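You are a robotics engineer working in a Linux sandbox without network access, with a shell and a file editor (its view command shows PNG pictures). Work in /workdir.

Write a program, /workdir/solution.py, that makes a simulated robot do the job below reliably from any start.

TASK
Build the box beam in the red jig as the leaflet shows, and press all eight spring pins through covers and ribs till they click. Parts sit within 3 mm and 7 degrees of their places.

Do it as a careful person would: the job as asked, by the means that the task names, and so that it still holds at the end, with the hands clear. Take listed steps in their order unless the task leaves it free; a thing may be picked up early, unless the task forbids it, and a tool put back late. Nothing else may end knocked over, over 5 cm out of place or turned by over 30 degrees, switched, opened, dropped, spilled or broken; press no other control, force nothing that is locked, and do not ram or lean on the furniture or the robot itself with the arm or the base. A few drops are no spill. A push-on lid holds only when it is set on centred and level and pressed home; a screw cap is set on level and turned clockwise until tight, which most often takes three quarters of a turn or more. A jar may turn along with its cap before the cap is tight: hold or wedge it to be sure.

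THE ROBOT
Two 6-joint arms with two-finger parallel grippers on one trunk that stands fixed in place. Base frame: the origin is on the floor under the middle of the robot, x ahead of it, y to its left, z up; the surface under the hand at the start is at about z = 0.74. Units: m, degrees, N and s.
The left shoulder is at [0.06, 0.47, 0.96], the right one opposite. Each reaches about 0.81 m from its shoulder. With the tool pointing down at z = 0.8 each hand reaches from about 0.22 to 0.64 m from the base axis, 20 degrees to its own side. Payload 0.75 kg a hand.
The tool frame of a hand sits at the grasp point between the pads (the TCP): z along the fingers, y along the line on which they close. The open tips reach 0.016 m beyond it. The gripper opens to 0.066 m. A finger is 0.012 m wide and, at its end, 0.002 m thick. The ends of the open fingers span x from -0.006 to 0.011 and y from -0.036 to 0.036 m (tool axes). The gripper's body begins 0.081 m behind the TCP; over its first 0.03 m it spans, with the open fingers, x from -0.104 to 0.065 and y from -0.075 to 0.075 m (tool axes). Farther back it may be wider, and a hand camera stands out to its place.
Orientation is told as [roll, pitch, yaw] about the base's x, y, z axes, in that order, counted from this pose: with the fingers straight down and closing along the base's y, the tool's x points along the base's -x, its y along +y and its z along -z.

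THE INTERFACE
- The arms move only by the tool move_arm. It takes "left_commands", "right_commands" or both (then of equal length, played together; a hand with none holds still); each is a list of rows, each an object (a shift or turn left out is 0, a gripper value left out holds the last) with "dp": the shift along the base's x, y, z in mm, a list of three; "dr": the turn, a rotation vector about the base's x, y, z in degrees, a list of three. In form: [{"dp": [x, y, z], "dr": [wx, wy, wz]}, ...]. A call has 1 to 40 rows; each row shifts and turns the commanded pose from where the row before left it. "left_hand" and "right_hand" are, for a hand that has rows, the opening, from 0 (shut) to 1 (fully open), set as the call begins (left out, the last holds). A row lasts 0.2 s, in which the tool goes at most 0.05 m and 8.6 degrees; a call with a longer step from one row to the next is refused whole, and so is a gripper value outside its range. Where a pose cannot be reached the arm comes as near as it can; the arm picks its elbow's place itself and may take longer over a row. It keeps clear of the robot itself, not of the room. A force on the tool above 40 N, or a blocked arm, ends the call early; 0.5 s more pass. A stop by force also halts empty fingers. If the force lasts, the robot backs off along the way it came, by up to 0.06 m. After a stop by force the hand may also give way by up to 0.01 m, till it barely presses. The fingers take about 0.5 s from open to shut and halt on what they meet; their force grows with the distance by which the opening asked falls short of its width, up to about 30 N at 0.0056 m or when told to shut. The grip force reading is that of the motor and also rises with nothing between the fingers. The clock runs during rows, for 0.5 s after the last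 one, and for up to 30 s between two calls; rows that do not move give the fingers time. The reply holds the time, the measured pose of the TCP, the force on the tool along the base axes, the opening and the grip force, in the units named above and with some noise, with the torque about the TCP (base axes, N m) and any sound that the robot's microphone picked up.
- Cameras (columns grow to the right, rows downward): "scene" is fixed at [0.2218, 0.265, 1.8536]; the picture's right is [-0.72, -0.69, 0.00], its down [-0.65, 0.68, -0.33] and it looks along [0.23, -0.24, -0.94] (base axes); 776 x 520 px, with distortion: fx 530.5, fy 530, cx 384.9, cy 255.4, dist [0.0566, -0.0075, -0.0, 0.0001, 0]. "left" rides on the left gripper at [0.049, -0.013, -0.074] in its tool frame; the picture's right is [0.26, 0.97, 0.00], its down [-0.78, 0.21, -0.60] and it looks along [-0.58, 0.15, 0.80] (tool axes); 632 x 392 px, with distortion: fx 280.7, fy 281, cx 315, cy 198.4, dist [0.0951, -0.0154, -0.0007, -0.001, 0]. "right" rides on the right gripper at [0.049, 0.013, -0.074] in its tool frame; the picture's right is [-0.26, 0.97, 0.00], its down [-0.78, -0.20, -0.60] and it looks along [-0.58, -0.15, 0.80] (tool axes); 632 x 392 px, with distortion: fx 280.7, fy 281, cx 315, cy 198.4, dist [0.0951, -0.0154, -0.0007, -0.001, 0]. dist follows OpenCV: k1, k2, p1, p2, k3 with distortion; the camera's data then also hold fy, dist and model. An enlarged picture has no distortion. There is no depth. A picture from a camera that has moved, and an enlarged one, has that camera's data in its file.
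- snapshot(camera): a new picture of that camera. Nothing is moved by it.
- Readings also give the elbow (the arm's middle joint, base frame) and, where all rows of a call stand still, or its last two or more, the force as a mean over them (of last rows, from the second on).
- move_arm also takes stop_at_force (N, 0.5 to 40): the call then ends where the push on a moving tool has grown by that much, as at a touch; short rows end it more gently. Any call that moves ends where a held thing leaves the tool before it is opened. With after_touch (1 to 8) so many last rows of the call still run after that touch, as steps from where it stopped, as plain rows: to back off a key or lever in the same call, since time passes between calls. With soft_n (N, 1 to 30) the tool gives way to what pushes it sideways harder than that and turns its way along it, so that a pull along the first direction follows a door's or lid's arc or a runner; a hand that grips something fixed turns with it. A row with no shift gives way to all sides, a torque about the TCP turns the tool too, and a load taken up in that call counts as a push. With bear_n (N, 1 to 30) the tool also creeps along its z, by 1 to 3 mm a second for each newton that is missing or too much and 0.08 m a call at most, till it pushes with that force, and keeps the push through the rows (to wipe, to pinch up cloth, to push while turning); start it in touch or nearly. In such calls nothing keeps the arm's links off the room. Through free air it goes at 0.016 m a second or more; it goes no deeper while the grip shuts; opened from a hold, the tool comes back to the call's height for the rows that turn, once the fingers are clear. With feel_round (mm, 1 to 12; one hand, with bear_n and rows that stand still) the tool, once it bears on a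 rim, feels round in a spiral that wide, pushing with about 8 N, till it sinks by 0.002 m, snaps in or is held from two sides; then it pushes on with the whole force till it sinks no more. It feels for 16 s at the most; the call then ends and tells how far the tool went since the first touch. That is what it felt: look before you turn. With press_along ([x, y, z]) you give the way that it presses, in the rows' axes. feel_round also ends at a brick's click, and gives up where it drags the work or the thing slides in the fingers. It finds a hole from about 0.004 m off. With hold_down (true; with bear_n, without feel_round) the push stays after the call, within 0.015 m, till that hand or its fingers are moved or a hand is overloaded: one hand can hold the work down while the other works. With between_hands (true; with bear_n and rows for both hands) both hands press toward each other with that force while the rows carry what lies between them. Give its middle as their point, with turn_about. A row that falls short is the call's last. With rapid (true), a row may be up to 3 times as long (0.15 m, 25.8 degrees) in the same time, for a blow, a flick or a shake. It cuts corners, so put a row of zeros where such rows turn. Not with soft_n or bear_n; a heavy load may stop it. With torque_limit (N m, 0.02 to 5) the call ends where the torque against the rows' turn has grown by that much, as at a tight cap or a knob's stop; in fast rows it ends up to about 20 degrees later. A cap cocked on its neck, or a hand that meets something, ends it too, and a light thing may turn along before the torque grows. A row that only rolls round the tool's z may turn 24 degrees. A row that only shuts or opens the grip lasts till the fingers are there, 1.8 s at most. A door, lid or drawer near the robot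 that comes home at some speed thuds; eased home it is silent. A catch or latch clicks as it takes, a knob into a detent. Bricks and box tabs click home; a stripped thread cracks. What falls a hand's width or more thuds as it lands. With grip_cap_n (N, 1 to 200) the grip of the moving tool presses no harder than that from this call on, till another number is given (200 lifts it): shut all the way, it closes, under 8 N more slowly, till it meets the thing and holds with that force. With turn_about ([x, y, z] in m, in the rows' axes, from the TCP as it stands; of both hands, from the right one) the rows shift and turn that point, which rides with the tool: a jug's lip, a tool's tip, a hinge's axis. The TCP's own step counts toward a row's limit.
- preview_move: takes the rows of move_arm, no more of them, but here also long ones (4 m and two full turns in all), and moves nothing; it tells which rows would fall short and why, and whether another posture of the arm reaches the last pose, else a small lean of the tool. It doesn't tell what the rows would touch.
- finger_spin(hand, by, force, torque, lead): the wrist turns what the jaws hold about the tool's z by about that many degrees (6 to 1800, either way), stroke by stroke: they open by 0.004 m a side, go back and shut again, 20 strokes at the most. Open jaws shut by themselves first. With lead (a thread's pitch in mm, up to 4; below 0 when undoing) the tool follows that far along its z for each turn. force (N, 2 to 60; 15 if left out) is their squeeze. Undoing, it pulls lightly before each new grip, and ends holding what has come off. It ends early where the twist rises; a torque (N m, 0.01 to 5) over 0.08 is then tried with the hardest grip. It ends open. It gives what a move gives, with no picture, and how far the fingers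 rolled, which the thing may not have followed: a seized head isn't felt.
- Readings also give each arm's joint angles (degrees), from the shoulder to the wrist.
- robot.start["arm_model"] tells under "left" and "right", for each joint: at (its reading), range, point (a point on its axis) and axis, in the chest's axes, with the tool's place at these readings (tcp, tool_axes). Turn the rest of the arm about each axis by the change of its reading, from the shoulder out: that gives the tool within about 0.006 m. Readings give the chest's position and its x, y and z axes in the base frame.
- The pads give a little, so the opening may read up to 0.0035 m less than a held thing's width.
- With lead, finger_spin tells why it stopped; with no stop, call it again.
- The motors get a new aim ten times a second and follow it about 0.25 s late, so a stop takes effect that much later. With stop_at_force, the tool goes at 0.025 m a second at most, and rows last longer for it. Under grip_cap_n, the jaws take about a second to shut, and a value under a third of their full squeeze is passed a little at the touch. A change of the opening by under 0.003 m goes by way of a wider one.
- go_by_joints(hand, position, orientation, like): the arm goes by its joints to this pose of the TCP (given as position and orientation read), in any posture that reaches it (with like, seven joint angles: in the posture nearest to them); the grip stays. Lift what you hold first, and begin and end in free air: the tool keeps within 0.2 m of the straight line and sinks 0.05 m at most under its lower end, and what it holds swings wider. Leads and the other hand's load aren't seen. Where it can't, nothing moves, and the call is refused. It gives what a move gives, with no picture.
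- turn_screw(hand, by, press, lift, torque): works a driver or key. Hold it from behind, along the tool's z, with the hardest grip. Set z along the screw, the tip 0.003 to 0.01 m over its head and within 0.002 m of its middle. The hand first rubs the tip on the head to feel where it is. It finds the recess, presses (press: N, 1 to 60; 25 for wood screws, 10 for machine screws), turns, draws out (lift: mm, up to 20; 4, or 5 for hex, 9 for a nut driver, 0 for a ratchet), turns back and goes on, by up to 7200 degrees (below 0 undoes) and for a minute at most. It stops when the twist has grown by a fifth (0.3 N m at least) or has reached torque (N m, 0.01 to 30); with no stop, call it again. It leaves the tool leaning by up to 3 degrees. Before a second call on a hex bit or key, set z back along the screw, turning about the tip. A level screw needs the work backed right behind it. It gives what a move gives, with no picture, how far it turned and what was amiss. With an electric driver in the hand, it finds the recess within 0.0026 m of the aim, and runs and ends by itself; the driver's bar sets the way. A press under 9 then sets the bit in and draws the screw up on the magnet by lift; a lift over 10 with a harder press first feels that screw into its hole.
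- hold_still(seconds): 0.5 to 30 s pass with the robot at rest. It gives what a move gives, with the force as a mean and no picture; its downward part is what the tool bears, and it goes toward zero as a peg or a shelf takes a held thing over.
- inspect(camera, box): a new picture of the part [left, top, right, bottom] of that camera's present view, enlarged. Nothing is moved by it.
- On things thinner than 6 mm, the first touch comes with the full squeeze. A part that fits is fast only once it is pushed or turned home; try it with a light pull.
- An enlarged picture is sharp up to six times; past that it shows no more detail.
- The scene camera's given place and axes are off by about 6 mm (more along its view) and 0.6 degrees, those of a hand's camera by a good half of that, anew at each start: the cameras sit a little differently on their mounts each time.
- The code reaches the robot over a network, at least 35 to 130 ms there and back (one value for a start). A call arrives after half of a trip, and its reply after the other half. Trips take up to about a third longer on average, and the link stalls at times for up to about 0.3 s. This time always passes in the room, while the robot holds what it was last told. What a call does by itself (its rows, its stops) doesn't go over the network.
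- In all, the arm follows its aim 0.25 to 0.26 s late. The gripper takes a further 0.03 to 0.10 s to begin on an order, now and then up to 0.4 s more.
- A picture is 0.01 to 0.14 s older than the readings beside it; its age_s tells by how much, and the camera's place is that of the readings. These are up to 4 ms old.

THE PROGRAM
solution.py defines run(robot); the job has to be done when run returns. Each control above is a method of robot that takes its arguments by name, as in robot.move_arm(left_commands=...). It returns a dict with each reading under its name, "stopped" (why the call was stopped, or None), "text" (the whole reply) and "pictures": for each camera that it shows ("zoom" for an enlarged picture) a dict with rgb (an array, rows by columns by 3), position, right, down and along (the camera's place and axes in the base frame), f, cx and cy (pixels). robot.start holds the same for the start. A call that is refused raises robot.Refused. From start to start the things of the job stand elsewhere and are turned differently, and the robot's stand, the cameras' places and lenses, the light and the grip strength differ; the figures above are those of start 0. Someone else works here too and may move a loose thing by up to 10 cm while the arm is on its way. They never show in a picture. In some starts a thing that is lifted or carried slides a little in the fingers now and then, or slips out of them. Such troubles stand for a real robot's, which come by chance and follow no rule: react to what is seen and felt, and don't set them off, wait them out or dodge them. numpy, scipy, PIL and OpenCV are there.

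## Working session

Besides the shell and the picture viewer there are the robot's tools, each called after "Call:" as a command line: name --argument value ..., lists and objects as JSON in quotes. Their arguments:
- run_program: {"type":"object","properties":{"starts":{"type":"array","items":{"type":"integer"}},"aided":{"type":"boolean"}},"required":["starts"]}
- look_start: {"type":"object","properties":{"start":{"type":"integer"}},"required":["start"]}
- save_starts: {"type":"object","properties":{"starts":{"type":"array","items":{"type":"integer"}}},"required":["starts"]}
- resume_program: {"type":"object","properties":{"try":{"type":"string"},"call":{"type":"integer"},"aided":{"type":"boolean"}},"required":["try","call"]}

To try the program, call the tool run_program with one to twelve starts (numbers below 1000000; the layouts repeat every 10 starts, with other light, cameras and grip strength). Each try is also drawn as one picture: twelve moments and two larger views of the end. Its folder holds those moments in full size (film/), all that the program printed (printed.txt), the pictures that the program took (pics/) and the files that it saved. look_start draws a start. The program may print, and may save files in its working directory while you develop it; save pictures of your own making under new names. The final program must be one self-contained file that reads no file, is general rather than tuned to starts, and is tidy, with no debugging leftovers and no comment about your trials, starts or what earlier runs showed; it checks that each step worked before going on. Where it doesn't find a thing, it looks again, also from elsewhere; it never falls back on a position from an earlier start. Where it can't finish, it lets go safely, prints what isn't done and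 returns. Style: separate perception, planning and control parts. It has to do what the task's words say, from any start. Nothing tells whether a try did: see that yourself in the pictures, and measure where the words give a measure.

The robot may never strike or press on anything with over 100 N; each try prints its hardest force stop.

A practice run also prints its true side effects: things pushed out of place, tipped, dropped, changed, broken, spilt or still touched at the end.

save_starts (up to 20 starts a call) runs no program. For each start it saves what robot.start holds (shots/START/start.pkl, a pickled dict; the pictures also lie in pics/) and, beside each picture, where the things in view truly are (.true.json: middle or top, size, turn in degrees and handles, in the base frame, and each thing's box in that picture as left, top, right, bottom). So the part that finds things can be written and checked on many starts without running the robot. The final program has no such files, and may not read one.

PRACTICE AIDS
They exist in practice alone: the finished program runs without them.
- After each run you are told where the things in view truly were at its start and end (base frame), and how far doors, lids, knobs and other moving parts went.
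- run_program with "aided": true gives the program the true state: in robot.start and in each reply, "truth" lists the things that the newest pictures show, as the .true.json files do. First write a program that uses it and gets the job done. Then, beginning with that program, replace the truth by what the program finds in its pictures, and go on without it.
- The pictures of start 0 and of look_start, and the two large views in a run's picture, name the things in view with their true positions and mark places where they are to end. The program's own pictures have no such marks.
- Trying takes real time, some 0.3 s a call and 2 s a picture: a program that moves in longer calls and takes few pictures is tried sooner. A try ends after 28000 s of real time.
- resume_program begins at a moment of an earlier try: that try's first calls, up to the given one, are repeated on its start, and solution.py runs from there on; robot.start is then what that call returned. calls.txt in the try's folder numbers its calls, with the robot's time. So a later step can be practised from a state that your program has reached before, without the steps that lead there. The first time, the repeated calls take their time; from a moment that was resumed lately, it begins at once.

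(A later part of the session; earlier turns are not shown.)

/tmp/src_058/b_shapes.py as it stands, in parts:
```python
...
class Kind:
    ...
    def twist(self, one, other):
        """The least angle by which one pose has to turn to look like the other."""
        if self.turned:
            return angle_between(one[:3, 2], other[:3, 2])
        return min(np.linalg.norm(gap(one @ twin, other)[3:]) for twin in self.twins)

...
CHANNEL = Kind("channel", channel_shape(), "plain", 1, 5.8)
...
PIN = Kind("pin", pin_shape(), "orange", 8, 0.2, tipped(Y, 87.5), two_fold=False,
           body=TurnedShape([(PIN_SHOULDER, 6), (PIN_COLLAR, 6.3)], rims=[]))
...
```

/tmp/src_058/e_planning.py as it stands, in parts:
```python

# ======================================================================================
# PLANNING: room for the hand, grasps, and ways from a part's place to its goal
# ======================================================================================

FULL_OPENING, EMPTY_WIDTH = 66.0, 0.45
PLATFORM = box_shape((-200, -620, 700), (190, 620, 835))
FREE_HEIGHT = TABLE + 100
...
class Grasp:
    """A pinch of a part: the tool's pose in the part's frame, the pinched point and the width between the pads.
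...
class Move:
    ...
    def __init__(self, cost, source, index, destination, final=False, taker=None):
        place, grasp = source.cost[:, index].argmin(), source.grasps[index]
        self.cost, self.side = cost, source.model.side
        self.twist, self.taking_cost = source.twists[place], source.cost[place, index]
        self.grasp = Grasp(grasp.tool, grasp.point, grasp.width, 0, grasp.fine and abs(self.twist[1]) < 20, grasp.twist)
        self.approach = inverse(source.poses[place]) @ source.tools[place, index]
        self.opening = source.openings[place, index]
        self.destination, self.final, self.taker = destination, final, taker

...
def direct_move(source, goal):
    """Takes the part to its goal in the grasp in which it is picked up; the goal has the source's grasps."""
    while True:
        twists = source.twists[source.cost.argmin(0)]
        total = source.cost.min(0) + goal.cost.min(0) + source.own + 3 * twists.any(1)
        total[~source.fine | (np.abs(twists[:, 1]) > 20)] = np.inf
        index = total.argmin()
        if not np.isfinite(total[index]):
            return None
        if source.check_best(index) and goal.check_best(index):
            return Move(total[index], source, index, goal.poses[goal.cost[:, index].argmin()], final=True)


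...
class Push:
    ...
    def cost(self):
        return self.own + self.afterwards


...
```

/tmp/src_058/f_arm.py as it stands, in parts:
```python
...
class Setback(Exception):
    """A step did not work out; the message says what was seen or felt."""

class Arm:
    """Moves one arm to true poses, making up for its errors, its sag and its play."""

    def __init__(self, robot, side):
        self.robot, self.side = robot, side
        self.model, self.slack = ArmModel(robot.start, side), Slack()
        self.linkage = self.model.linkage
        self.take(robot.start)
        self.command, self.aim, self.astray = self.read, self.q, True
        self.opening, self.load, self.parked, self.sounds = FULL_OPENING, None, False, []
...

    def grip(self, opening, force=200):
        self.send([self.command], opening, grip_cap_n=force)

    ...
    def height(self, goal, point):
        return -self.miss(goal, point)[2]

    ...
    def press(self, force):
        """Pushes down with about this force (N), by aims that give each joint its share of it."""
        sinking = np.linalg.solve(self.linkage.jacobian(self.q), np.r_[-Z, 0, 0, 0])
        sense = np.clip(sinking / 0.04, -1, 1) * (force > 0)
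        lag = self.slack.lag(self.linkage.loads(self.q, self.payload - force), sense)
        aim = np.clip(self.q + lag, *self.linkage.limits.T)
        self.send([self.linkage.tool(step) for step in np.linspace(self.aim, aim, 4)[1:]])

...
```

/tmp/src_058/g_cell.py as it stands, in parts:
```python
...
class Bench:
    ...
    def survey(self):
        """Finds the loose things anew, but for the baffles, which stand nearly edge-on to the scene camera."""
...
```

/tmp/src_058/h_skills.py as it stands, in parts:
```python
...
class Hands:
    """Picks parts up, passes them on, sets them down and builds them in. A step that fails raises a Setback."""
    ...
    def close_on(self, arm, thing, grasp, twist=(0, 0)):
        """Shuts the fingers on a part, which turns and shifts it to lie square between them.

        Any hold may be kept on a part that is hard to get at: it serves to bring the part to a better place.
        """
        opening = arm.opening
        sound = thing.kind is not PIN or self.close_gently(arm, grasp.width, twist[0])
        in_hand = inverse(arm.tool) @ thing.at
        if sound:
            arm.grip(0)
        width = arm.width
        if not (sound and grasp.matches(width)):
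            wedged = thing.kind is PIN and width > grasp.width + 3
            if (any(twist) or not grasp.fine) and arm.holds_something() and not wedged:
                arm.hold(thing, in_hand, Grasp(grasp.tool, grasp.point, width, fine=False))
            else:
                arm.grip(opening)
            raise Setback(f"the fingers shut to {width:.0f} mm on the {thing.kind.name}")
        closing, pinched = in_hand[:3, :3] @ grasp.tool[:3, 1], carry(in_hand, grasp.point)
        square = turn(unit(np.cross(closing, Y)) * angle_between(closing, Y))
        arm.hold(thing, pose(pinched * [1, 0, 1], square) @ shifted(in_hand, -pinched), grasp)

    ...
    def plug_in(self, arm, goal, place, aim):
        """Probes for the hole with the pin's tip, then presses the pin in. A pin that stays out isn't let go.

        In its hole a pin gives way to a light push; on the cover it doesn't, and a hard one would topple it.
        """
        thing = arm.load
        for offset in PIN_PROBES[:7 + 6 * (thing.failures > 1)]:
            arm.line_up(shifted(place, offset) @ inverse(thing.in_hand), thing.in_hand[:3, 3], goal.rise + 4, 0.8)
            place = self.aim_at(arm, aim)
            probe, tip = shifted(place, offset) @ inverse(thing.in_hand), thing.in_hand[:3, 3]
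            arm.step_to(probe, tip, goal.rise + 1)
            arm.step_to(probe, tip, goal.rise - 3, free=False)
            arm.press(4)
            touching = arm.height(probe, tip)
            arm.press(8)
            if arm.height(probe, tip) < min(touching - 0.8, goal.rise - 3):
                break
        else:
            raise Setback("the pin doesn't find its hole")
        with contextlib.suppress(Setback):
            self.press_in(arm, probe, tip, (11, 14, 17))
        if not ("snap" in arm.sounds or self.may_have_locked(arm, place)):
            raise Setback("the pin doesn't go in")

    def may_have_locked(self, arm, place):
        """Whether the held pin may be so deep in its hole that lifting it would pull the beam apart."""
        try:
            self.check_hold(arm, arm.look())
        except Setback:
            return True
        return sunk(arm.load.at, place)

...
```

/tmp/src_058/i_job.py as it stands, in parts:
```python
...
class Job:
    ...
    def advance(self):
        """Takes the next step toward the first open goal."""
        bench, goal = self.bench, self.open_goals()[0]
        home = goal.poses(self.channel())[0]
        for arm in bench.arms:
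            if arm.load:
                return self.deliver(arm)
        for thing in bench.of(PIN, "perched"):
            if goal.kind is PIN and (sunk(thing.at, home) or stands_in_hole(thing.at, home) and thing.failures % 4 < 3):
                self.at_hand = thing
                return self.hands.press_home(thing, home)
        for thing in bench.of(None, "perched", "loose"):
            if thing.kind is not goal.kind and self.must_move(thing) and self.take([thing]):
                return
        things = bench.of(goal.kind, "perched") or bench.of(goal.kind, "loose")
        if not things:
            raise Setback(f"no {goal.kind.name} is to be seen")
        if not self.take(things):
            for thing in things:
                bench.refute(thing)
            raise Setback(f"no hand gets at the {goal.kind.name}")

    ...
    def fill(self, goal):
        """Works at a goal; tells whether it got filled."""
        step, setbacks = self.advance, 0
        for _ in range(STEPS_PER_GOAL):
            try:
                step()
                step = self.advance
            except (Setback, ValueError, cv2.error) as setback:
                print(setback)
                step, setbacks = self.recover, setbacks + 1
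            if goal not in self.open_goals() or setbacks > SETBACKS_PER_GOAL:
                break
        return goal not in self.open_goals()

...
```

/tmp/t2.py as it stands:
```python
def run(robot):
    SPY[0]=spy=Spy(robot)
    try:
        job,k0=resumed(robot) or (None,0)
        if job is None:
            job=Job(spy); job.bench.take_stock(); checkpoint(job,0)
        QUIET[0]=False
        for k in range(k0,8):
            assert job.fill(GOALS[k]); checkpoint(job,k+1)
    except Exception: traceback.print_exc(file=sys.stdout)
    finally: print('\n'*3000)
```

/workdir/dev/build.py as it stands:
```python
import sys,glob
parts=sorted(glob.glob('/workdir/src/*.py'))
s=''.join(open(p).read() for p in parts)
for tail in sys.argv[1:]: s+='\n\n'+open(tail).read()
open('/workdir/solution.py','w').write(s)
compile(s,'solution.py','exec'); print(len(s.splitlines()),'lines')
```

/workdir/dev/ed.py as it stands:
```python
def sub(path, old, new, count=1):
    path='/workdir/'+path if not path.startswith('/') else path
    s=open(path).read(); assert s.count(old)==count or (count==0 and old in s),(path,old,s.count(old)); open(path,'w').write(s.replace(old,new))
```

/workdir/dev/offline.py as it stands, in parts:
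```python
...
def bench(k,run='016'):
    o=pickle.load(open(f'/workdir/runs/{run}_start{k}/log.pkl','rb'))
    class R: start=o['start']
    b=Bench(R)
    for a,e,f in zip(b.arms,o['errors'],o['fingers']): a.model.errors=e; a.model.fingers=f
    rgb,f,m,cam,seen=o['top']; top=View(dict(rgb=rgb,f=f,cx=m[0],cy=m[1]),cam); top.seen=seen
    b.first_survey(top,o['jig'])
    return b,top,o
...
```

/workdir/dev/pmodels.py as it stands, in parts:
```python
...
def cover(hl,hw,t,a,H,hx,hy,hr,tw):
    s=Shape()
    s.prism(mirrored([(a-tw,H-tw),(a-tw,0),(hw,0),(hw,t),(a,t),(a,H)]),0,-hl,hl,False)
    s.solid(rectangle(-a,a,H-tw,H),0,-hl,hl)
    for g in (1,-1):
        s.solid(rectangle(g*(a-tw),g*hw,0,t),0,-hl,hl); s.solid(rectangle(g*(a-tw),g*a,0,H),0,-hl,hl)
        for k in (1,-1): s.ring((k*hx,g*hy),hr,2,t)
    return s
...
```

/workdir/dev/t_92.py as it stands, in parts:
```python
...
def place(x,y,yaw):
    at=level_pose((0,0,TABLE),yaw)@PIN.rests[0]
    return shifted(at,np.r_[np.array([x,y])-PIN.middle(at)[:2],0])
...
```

View /workdir/dev/look160.png

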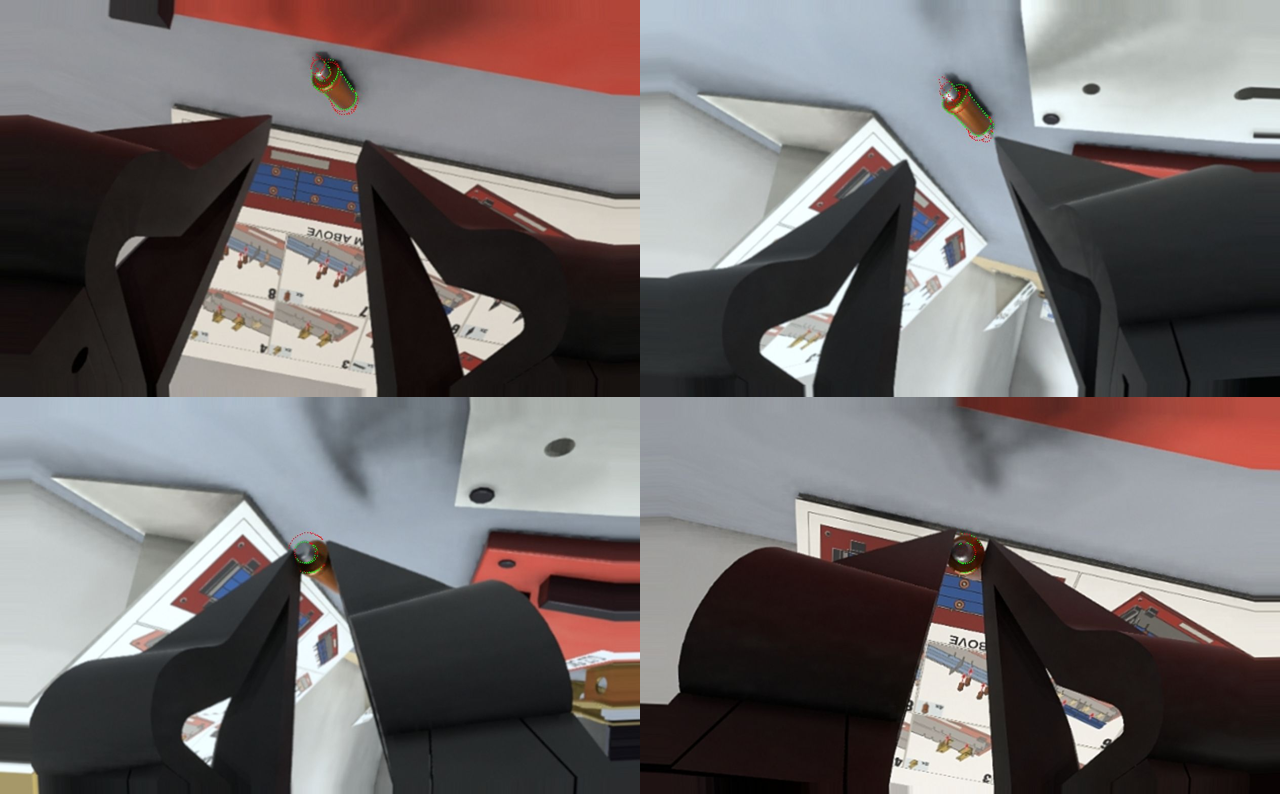

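```bash
cd /workdir && echo "twisted picks of pins, final or not:"; grep -h "^PICK pin" runs/05[05678]*/printed.txt | grep -v 'sk\[0 0\]' | awk '{print $NF}' | sort | uniq -c
echo "impasses in runs that finished:"; for d in runs/0[45]*_start*; do if grep -q 'RESULT 18' $d/printed.txt 2>/dev/null; then n=$(grep -c '^!!.*\(no hand gets at\|is to be seen\)' $d/printed.txt); [ $n -gt 0 ] && echo "$d $n"; fi; done
grep -h "^PICK pin" runs/05[05678]*/printed.txt | grep -v 'sk\[0 0\]' | sed 's/\[ */[/; s/  */ /g' | awk '{print $3,$4,$7,$8,$9,$10,$11,$12,$NF}' | sort | uniq -c | sort -k2 | head -70; cat dev/tail.py | head -120
```

```text
twisted picks of pins, final or not:
     62 False
impasses in runs that finished:
runs/055_start121 1
      1 [272. -382. right t28H o32 w14 sk[-36 0] False
      1 [486. 90. left t28L o32 w12 sk[ 0 False
      1 [487. 88. left t26H o32 w12 sk[ 0 False
      1 [487. 89. left t28L o32 w12 sk[ 0 False
      1 [487. 90. left t26H o32 w12 sk[ 0 False
      1 [489. -44. right t28L o32 w12 sk[ 0 False
      1 [490. -45. right t28L o34 w14 sk[ 0 False
      1 [491. -43. right t29L o34 w14 sk[ 0 False
      1 [624. 50. left t41H o21 w14 sk[ 0 False
      1 [630. -63. right t43H o32 w12 sk[ 0 False
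      1 [631. -63. right t40L o30 w12 sk[-36 0] False
      1 [631. -63. right t43H o30 w12 sk[-12 -26] False
      1 [631. -64. right t40L o30 w12 sk[-36 0] False
      1 [631. -65. right t42L o30 w12 sk[-24 -14] False
      1 [632. -64. right t43H o32 w12 sk[ 0 False
      1 [632. -65. right t43H o32 w12 sk[ 0 False
      1 [633. -214. right t16H o32 w12 sk[ 0 False
      1 [633. -64. right t43H o32 w12 sk[ 0 False
      1 [636. 48. left t37L o24 w12 sk[ 0 False
      1 [642. -52. right t37H o30 w12 sk[ 36 False
      1 [642. -52. right t41L o30 w12 sk[ 36 False
      1 [642. -53. right t41H o30 w12 sk[ 36 False
      1 [642. -53. right t41L o30 w12 sk[ 36 False
      1 [643. -53. right t41L o30 w12 sk[ 36 False
      1 [643. -53. right t42L o30 w12 sk[ 24 False
      1 [645. -62. right t40L o30 w12 sk[-24 0] False
      1 [645. -63. right t37L o24 w12 sk[ 0 False
      1 [645. -64. right t37L o32 w12 sk[ 0 False
      1 [646. -229. right t28L o30 w12 sk[24 0] False
      1 [646. -230. right t28L o30 w12 sk[24 0] False
      1 [646. -62. right t40L o30 w12 sk[-12 0] False
      1 [646. -63. right t37L o32 w12 sk[ 0 False
      1 [647. -229. right t28L o30 w12 sk[24 0] False
      1 [648. -228. right t28L o30 w12 sk[24 0] False
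      1 [651. 58. left t49L o32 w14 sk[-36 0] False
      1 [652. 57. left t44L o32 w14 sk[-36 0] False
      1 [653. 58. left t44L o32 w14 sk[-36 0] False
      1 [654. 62. left t49L o32 w14 sk[-36 0] False
      1 [655. -125. right t42L o32 w12 sk[ 0 False
      1 [655. -126. right t40L o30 w12 sk[12 0] False
      2 [656. -126. right t40L o30 w12 sk[12 0] False
      1 [660. 91. left t44L o32 w14 sk[-24 0] False
      1 [664. -80. right t42L o32 w14 sk[-24 26] False
      1 [674. -132. right t45L o30 w12 sk[-24 0] False
      1 [675. -132. right t45L o30 w12 sk[-24 0] False
      1 [675. -133. right t50L o30 w12 sk[-24 0] False
      1 [676. -134. right t38H o30 w12 sk[-12 -14] False
      1 [676. -134. right t50L o30 w12 sk[-24 0] False
      1 [677. -133. right t45L o30 w12 sk[-24 0] False
      1 [678. -133. right t50L o30 w12 sk[-24 0] False
      1 [750. -324. right t50L o30 w12 sk[-12 0] False
      1 [751. -324. right t50L o30 w12 sk[-12 0] False
      1 [751. -328. right t41H o30 w12 sk[-12 0] False
      1 [753. -325. right t45L o30 w12 sk[-12 0] False
      1 [753. -327. right t50L o30 w12 sk[-12 0] False
      1 [756. -326. right t50L o30 w12 sk[-12 0] False
      1 [785. -427. right t52L o30 w12 sk[36 14] False
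      1 [786. -428. right t52L o30 w12 sk[36 14] False
      1 [786. -430. right t47L o30 w12 sk[24 26] False
      1 [787. -428. right t52L o30 w12 sk[36 14] False
      1 [788. -429. right t52L o30 w12 sk[36 14] False
# ---------------- development only ----------------
import pickle,time,traceback,sys,os,io
np.set_printoptions(precision=2,suppress=True,linewidth=170)
class Spy:
    def __init__(s,robot,n=0): s._r=robot; s.n=n; s.start=robot.start; s.Refused=robot.Refused; s.last=robot.start; s.truth=None
    def __getattr__(s,name):
        f=getattr(s._r,name)
        def call(**k):
            r=f(**k); s.n+=1; s.last=r if 'time' in r else s.last
            if r.get('truth'): s.truth=r['truth']
            extra=[l for l in r['text'].splitlines() if 'stops so far' not in l and any(w in l.lower() for w in ('heard','sound','click','thud','stop','short','felt','sank'))]
            if extra: print('   [%d] %s: %s'%(s.n,name,' / '.join(extra)[:400]))
            return r
        return call
G=globals(); SPY=[None]; QUIET=[True]; KEEP=[False]; VIEWS=[]
NAMED={k:v for k,v in G.items() if isinstance(v,(Kind,type))}
NAMED.update({k+'.shape':v.shape for k,v in list(NAMED.items()) if isinstance(v,Kind)}); NAMED.update({'goal%d'%i:g for i,g in enumerate(GOALS)})
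IDS={id(v):k for k,v in NAMED.items()}
class P(pickle.Pickler):
    def persistent_id(s,o): return 'robot' if o is SPY[0] else IDS.get(id(o))
class U(pickle.Unpickler):
    def persistent_load(s,k): return SPY[0] if k=='robot' else NAMED[k]
def checkpoint(job,k):
    for a in job.bench.arms: a.reply={x:v for x,v in a.reply.items() if x!='pictures'}
    P(open('ck_%d.pkl'%SPY[0].n,'wb')).dump((job,k)); print('=== checkpoint call %d (goal %s) t=%.0f cpu=%.0f'%(SPY[0].n,k,SPY[0].last['time'],time.process_time()))
def overlay(view,items,scale=1,img=None):
    im=cv2.resize(view.rgb[:,:,::-1],None,fx=scale,fy=scale,interpolation=cv2.INTER_CUBIC).copy() if img is None else img
    for shape,at,*rest in items:
        t=Trace(view,shape,at,rest[0] if rest else (),count=2000)
        if not len(t.points): continue
        px,n,_=t.linearise(at); off,st=t.match(px,n,1.5)
        for p,o,s in zip(px,off,st):
            c=(0,255,0) if s>0.3 and abs(o)<1.3 else (0,0,255)
            q=((p+0.5)*scale-0.5).round().astype(int); im[q[1],q[0]]=c
            if scale>1: im[q[1]:q[1]+2,q[0]:q[0]+2]=c
    return im
_fit=fit_shape; _lik=likeliest_fit; IM={}; HOLD=[]
def f1(v): return '['+' '.join('%.1f'%x for x in v)+']'
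def draw(view,shape,at,screens):
    n=SPY[0].n
    if view.size[0]<800:
        IM[n]=overlay(view,[(shape,at,screens)],2,IM.get(n)); cv2.imwrite('v%03d.jpg'%n,IM[n],[1,80])
        for m in [m for m in IM if m!=n]: del IM[m]
def keep(who,name,views,shape,guess,spread,screens,at):
    if KEEP[0]: P(open('fits.pkl','ab')).dump((SPY[0].n,who,name,[(cv2.imencode('.jpg',v.rgb,[1,97])[1],v.f,v.middle,v.camera,v.screens) for v in views],shape,guess,spread,screens,at))
def true_off(kind,at):
    T=[1000*np.array(t['centre']) for t in (SPY[0].truth or []) if kind.name in t['name'] and 'centre' in t]
    if not T: return ''
    d=min((kind.middle(at)-t for t in T),key=np.linalg.norm)
    return ' TRUE'+f1(d) if np.linalg.norm(d)<40 else ''
def likeliest_fit(views,kind,guess,spreads,screens=()):
    HOLD.clear(); fit=_lik(views,kind,guess,spreads,screens); who=sys._getframe(1).f_code.co_name
    print('   [%d] %s #%d %s d %s%s'%(SPY[0].n,who.replace('check_',''),HOLD.index(fit),' '.join('%.2f/%.2f'%(f.support,f.firmness) for f in HOLD),f1(gap(guess,fit.at)),true_off(kind,fit.at)))
    draw(views[-1],kind.shape,fit.at,screens); keep(who,kind.name,views,kind.shape,guess,spreads,screens,fit.at)
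    return fit
def fit_shape(views,shape,guess,spread,screens=(),tries=6):
    fit=_fit(views,shape,guess,spread,screens,tries); who=sys._getframe(1).f_code.co_name
    if who=='<genexpr>' or who=='<listcomp>': who=sys._getframe(2).f_code.co_name
    if who=='likeliest_fit': HOLD.append(fit)
    elif not QUIET[0] and who not in('best_resting_fit','leaning_fit','tumbled_fits'):
        name=IDS.get(id(shape),'beam').split('.')[0]
        print('   [%d] %s %.2f/%.2f n%d d %s%s'%(SPY[0].n,who,fit.support,fit.firmness,fit.points,f1(gap(guess,fit.at)),true_off(G[name],fit.at) if name in G else ''))
        draw(views[0],shape,fit.at,screens); keep(who,name,views,shape,guess,spread,screens,fit.at)
    return fit
def trace(cls,name,say):
    f=getattr(cls,name)
    def g(s,*a,**k):
        r=f(s,*a,**k)
        if not QUIET[0]: print(say(s,r,*a,**k))
        return r
    setattr(cls,name,g)
def before(cls,name,say):
    f=getattr(cls,name)
    def g(s,*a,**k):
        print(say(s,*a,**k)); return f(s,*a,**k)
    setattr(cls,name,g)
def tilt(t): return 't%.0f%s'%(angle_between(t[:3,2],-Z),'H' if t[2,0]>0 else 'L')
trace(Arm,'step_to',lambda s,r,goal,point,height,free=True,**k:'   [%d] step h%.0f %s rot %.1f'%(SPY[0].n,height,f1(-s.miss(goal,point)),np.linalg.norm(gap(goal,s.tool)[3:])))
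trace(Arm,'glide',lambda s,r,*t,**k:'   [%d] glide %s'%(SPY[0].n,f1(gap(t[-1],s.tool))))
trace(Arm,'grip',lambda s,r,o,*a:'   [%d] grip %s -> %.1f force %.1f'%(SPY[0].n,o,s.width,s.reading('grasp_force')))
before(Hands,'pick_up',lambda s,th,m:'PICK %s %s by %s %s o%s w%s sk%s cost %.1f final %s'%(th.kind.name,th.kind.middle(th.at).round(),m.side,tilt(th.at@m.approach),m.opening,m.grasp.width,m.twist,m.cost,m.final))
before(Hands,'set_down',lambda s,a,d:'SET DOWN %s %s'%(d[:3,3].round(),tilt(d@inverse(a.load.in_hand))))
before(Hands,'hand_over',lambda s,a,m:'HAND OVER %s %s %s'%(m.destination[:3,3].round(),tilt(m.destination@inverse(a.load.in_hand)),tilt(m.destination@m.taker.approach)))
before(Hands,'build_in',lambda s,a,g,d:'BUILD IN %s %s by %s %s bend %.0f'%(g.kind.name,g.in_channel[:3,3],a.side,tilt(d@inverse(a.load.in_hand)),a.model.joints(d@inverse(a.load.in_hand))[2]-a.linkage.crook))
_send=Arm.send
def send(s,commands,*a,**k):
    q0,aim0,c0=s.q.copy(),s.aim.copy(),s.command.copy()
    try: return _send(s,commands,*a,**k)
    finally:
        pickle.dump(dict(n=SPY[0].n,side=s.side,who=sys._getframe(1).f_code.co_name,q0=q0,aim0=aim0,c0=c0,commands=np.array(commands),c1=s.command,aim=s.aim,q=s.q,payload=s.payload,astray=s.astray,free=sys._getframe(1).f_locals.get('free',True),
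                         F=s.reading('ft_force'),M=s.reading('moment'),terms=s.slack.terms.copy(),raw=s.reading('joint angles')),open('moves.pkl','ab')) if KEEP[0] else 0
Arm.send=send
def resumed(robot):
    """resume_program: the checkpoint is named in /workdir/dev/resume.txt"""
    if robot.start['time']<1: return None
    path=open('/workdir/dev/resume.txt').read().strip(); SPY[0].n=int(path.split('_')[-1][:-4])
    return U(open(path,'rb')).load()
trace(Bench,'survey',lambda s,r:'SURVEY '+' '.join('%s%s%s'%(t.kind.name[:3],t.kind.middle(t.at).round().astype(int),'LOST' if t.state=='lost' else '') for t in s.things if t.state in('loose','lost')))
trace(Arm,'press',lambda s,r,f:'   [%d] press %d at %s F %s w %.1f'%(SPY[0].n,f,f1(s.tool[:3,3]),f1(s.reading('ft_force')),s.width))
before(Hands,'push',lambda s,th,p:'PUSH %s %s by %s %s way %s'%(th.kind.name,th.kind.middle(th.at).round(),p.side,tilt(th.at@p.approach),p.way.round()))
before(Hands,'discard',lambda s,a:'DISCARD %s'%a.load.kind.name)
before(Hands,'press_home',lambda s,th,d:'PRESS HOME %s'%f1(gap(d,th.at)))
trace(Bench,'look_at',lambda s,r,t,*a:'   [%d] look_at %s %s'%(SPY[0].n,t.round(),'none' if r is None else 'from %s'%(r.camera[:3,3]-t).round()))
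_search=Bench.search
def search(s):
    if s.of(None,'lost'): print('SEARCH',[t.kind.name for t in s.of(None,'lost')])
    return _search(s)
Bench.search=search
_setback=Setback.__init__
def sb(s,*a): print('!! [%d] %s'%(SPY[0].n,str(a[0])[:150])); _setback(s,*a)
Setback.__init__=sb
trace(Bench,'find_leaning',lambda s,r,v,th,*a:'   [%d] LEANING %s %s %s %s %s'%(SPY[0].n,th.kind.name,r,th.state,f1(th.kind.middle(th.at)),f1(th.at[2,:3])))
```

```bash
cd /workdir && python3 - <<'E'
import sys; sys.path.insert(0,'dev')
from ed import sub
sub('src/h_skills.py','''        """Probes for the hole with the pin's tip, then presses the pin in. A pin that stays out isn't let go.

        In its hole a pin gives way to a light push; on the cover it doesn't, and a hard one would topple it.
        """
''','''        """Probes for the hole with the pin's tip, then presses the pin in. A pin that stays out isn't let go."""
''')
sub('src/h_skills.py','''            arm.press(4)
            touching = arm.height(probe, tip)
            arm.press(8)
            if arm.height(probe, tip) < min(touching - 0.8, goal.rise - 3):
                break
''','''            if self.gives_way(arm, probe, tip, goal.rise - 3):
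                break
''')
sub('src/h_skills.py','''    def may_have_locked(self, arm, place):''','''    def gives_way(self, arm, home, tip, below):
        """Whether the held pin sinks below a height under a light push, as it does in its hole and not on the cover.

        One that is low but stays put gets a firmer push: if it were wedged in the hole, it would lift the cover.
        """
        arm.press(4)
        yielded = arm.height(home, tip) - 0.8
        arm.press(8)
        if yielded <= arm.height(home, tip) < below:
            arm.press(11)
            yielded -= 0.8
        return "snap" in arm.sounds or arm.height(home, tip) < min(yielded, below)

    def may_have_locked(self, arm, place):''')
sub('src/h_skills.py','''        Any hold may be kept on a part that is hard to get at: it serves to bring the part to a better place.
        """''','''        Any hold may be kept on a part that is hard to get at: it serves to bring the part to a better place.
        A pin that is taken askew may sit on the fingers' very ends, so it is held lightly.
        """''')
sub('src/h_skills.py','''        if sound:
            arm.grip(0)
''','''        if sound:
            arm.grip(0, 8 if thing.kind is PIN and any(twist) else FULL_SQUEEZE)
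''')
sub('src/f_arm.py','def grip(self, opening, force=200):','def grip(self, opening, force=FULL_SQUEEZE):')
sub('src/f_arm.py','''# ======================================================================================


class Slack:''','''# ======================================================================================

FULL_SQUEEZE = 200


class Slack:''')
sub('src/e_planning.py','''        self.grasp = Grasp(grasp.tool, grasp.point, grasp.width, 0, grasp.fine and abs(self.twist[1]) < 20, grasp.twist)
''','''        fine = grasp.fine and not (source.kind is PIN and self.twist.any())
        self.grasp = Grasp(grasp.tool, grasp.point, grasp.width, 0, fine, grasp.twist)
''')
sub('src/e_planning.py','''        twists = source.twists[source.cost.argmin(0)]
        total = source.cost.min(0) + goal.cost.min(0) + source.own + 3 * twists.any(1)
        total[~source.fine | (np.abs(twists[:, 1]) > 20)] = np.inf
''','''        twisted = source.twists[source.cost.argmin(0)].any(1)
        total = source.cost.min(0) + goal.cost.min(0) + source.own + 3 * twisted
        total[~source.fine | twisted & (source.kind is PIN)] = np.inf
''')
sub('src/f_arm.py','''class Arm:
''','''class Impasse(Setback):
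    """No step could even be tried."""


class Arm:
''')
sub('src/i_job.py','raise Setback(f"no {goal.kind.name} is to be seen")','raise Impasse(f"no {goal.kind.name} is to be seen")')
sub('src/i_job.py','raise Setback(f"no hand gets at the {goal.kind.name}")','raise Impasse(f"no hand gets at the {goal.kind.name}")')
sub('src/i_job.py','step, setbacks = self.recover, setbacks + 1','step, setbacks = self.recover, setbacks + (3 if isinstance(setback, Impasse) else 1)')
E
awk 'length>120' src/*.py; cat dev/t2.py; cat dev/t3.py
```

```text
SETBACKS_PER_GOAL=7; KEEP[0]=True
def run(robot):
    SPY[0]=spy=Spy(robot); t0=time.time()
    try:
        job,k0=resumed(robot) or (None,0)
        if job is None:
            job=Job(spy); job.bench.take_stock(); print(' '.join('%s%s%s'%(t.kind.name[:3],t.kind.middle(t.at).round().astype(int),'LOST' if t.state=='lost' else '') for t in job.bench.things)); checkpoint(job,0)
        QUIET[0]=False
        for k in range(k0,18):
            if not job.fill(GOALS[k]): break
            checkpoint(job,k+1)
        job.leave()
        print('RESULT',18-len(job.open_goals()),'calls',spy.n,'real %.0f'%(time.time()-t0))
    except Exception: traceback.print_exc(file=sys.stdout)
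    finally: print('\n'*3000)
# deliberate drops, to test the recovery (use after tail.py, t2.py)
SETBACKS_PER_GOAL=8
CH=dict(goal=-1,plan=None,rng=None,todo=0)
DROPS={CHANNEL:0.3,RIB:0.5,BAFFLE:0.7,COVER:1,PIN:0.5}
_fill=Job.fill
def fill(s,goal):
    if CH['rng'] is None: CH['rng']=np.random.default_rng(int(os.getcwd().split('start')[-1])+int(os.getcwd().split('/')[-1][:3]))
    r=CH['rng']; CH['kind']=goal.kind
    CH['plan']=(r.choice(['travel','lineup'],p=[0.8,0.2]),r.uniform(0.65,1.0)) if r.random()<DROPS[goal.kind] else None
    return _fill(s,goal)
Job.fill=fill
_send2=Arm.send
def send(s,commands,*a,**k):
    names=[f.name for f in traceback.extract_stack(limit=9)]
    phase=None
    if s.load and CH['plan'] and s.load.kind is CH['kind'] and 'sweep' in names and 'back_off' not in names:
        phase='lift' if 'pick_up' in names else 'lineup' if 'line_up' in names else 'travel' if 'travel' in names and 'build_in' in names and 'look_across' not in names else None
    if phase and phase==CH['plan'][0]:
        n=max(1,int(len(commands)*CH['plan'][1])); CH['plan']=None
        _send2(s,commands[:n],*a,**k)
        print('DROP %s %s at %s'%(s.load.kind.name,phase,f1(s.load.kind.middle(s.tool@s.load.in_hand))))
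        _send2(s,[s.command]*4,min(s.width+14,66)); _send2(s,[shifted(s.command,25*Z)]); _send2(s,[s.command]*2,0)
        s.command,s.aim,s.astray=s.read,s.q,True
        raise Setback('dropped on purpose')
    return _send2(s,commands,*a,**k)
Arm.send=send
_settle=Thing.settle
def settle(s,at):
    _settle(s,at); print('   [%d] settle %s %s %s up %s%s'%(SPY[0].n,s.kind.name,s.state,f1(s.kind.middle(at)),f1(at[2,:3]),true_off(s.kind,at)))
Thing.settle=settle
_fl=Bench.leaning_fits
def fl(s,view,thing,place,reach,hints=()):
    P(open('lean.pkl','ab')).dump((SPY[0].n,(cv2.imencode('.jpg',view.rgb,[1,97])[1],view.f,view.middle,view.camera,view.screens),s.things,s.things.index(thing),place,reach,SPY[0].truth))
    r=_fl(s,view,thing,place,reach,hints)
    print('   [%d] FITS %s '%(SPY[0].n,thing.kind.name)+' | '.join('%.2f %s t%.0f%s'%(f.merit,thing.kind.middle(f.at).round(),angle_between(f.at[:3,2],Z),true_off(thing.kind,f.at)) for f in r))
    return r
Bench.leaning_fits=fl
```

```bash
cd /workdir && cat > dev/t4.py <<'E'
# stops once the way for the channel is clear
_pu=Hands.pick_up
def pu(s,th,m):
    if th.kind is CHANNEL:
        s.bench.survey(); raise RuntimeError('early end')
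    return _pu(s,th,m)
Hands.pick_up=pu
E
python3 dev/build.py dev/tail.py dev/t2.py dev/t4.py
```

```text
3232 lines
```

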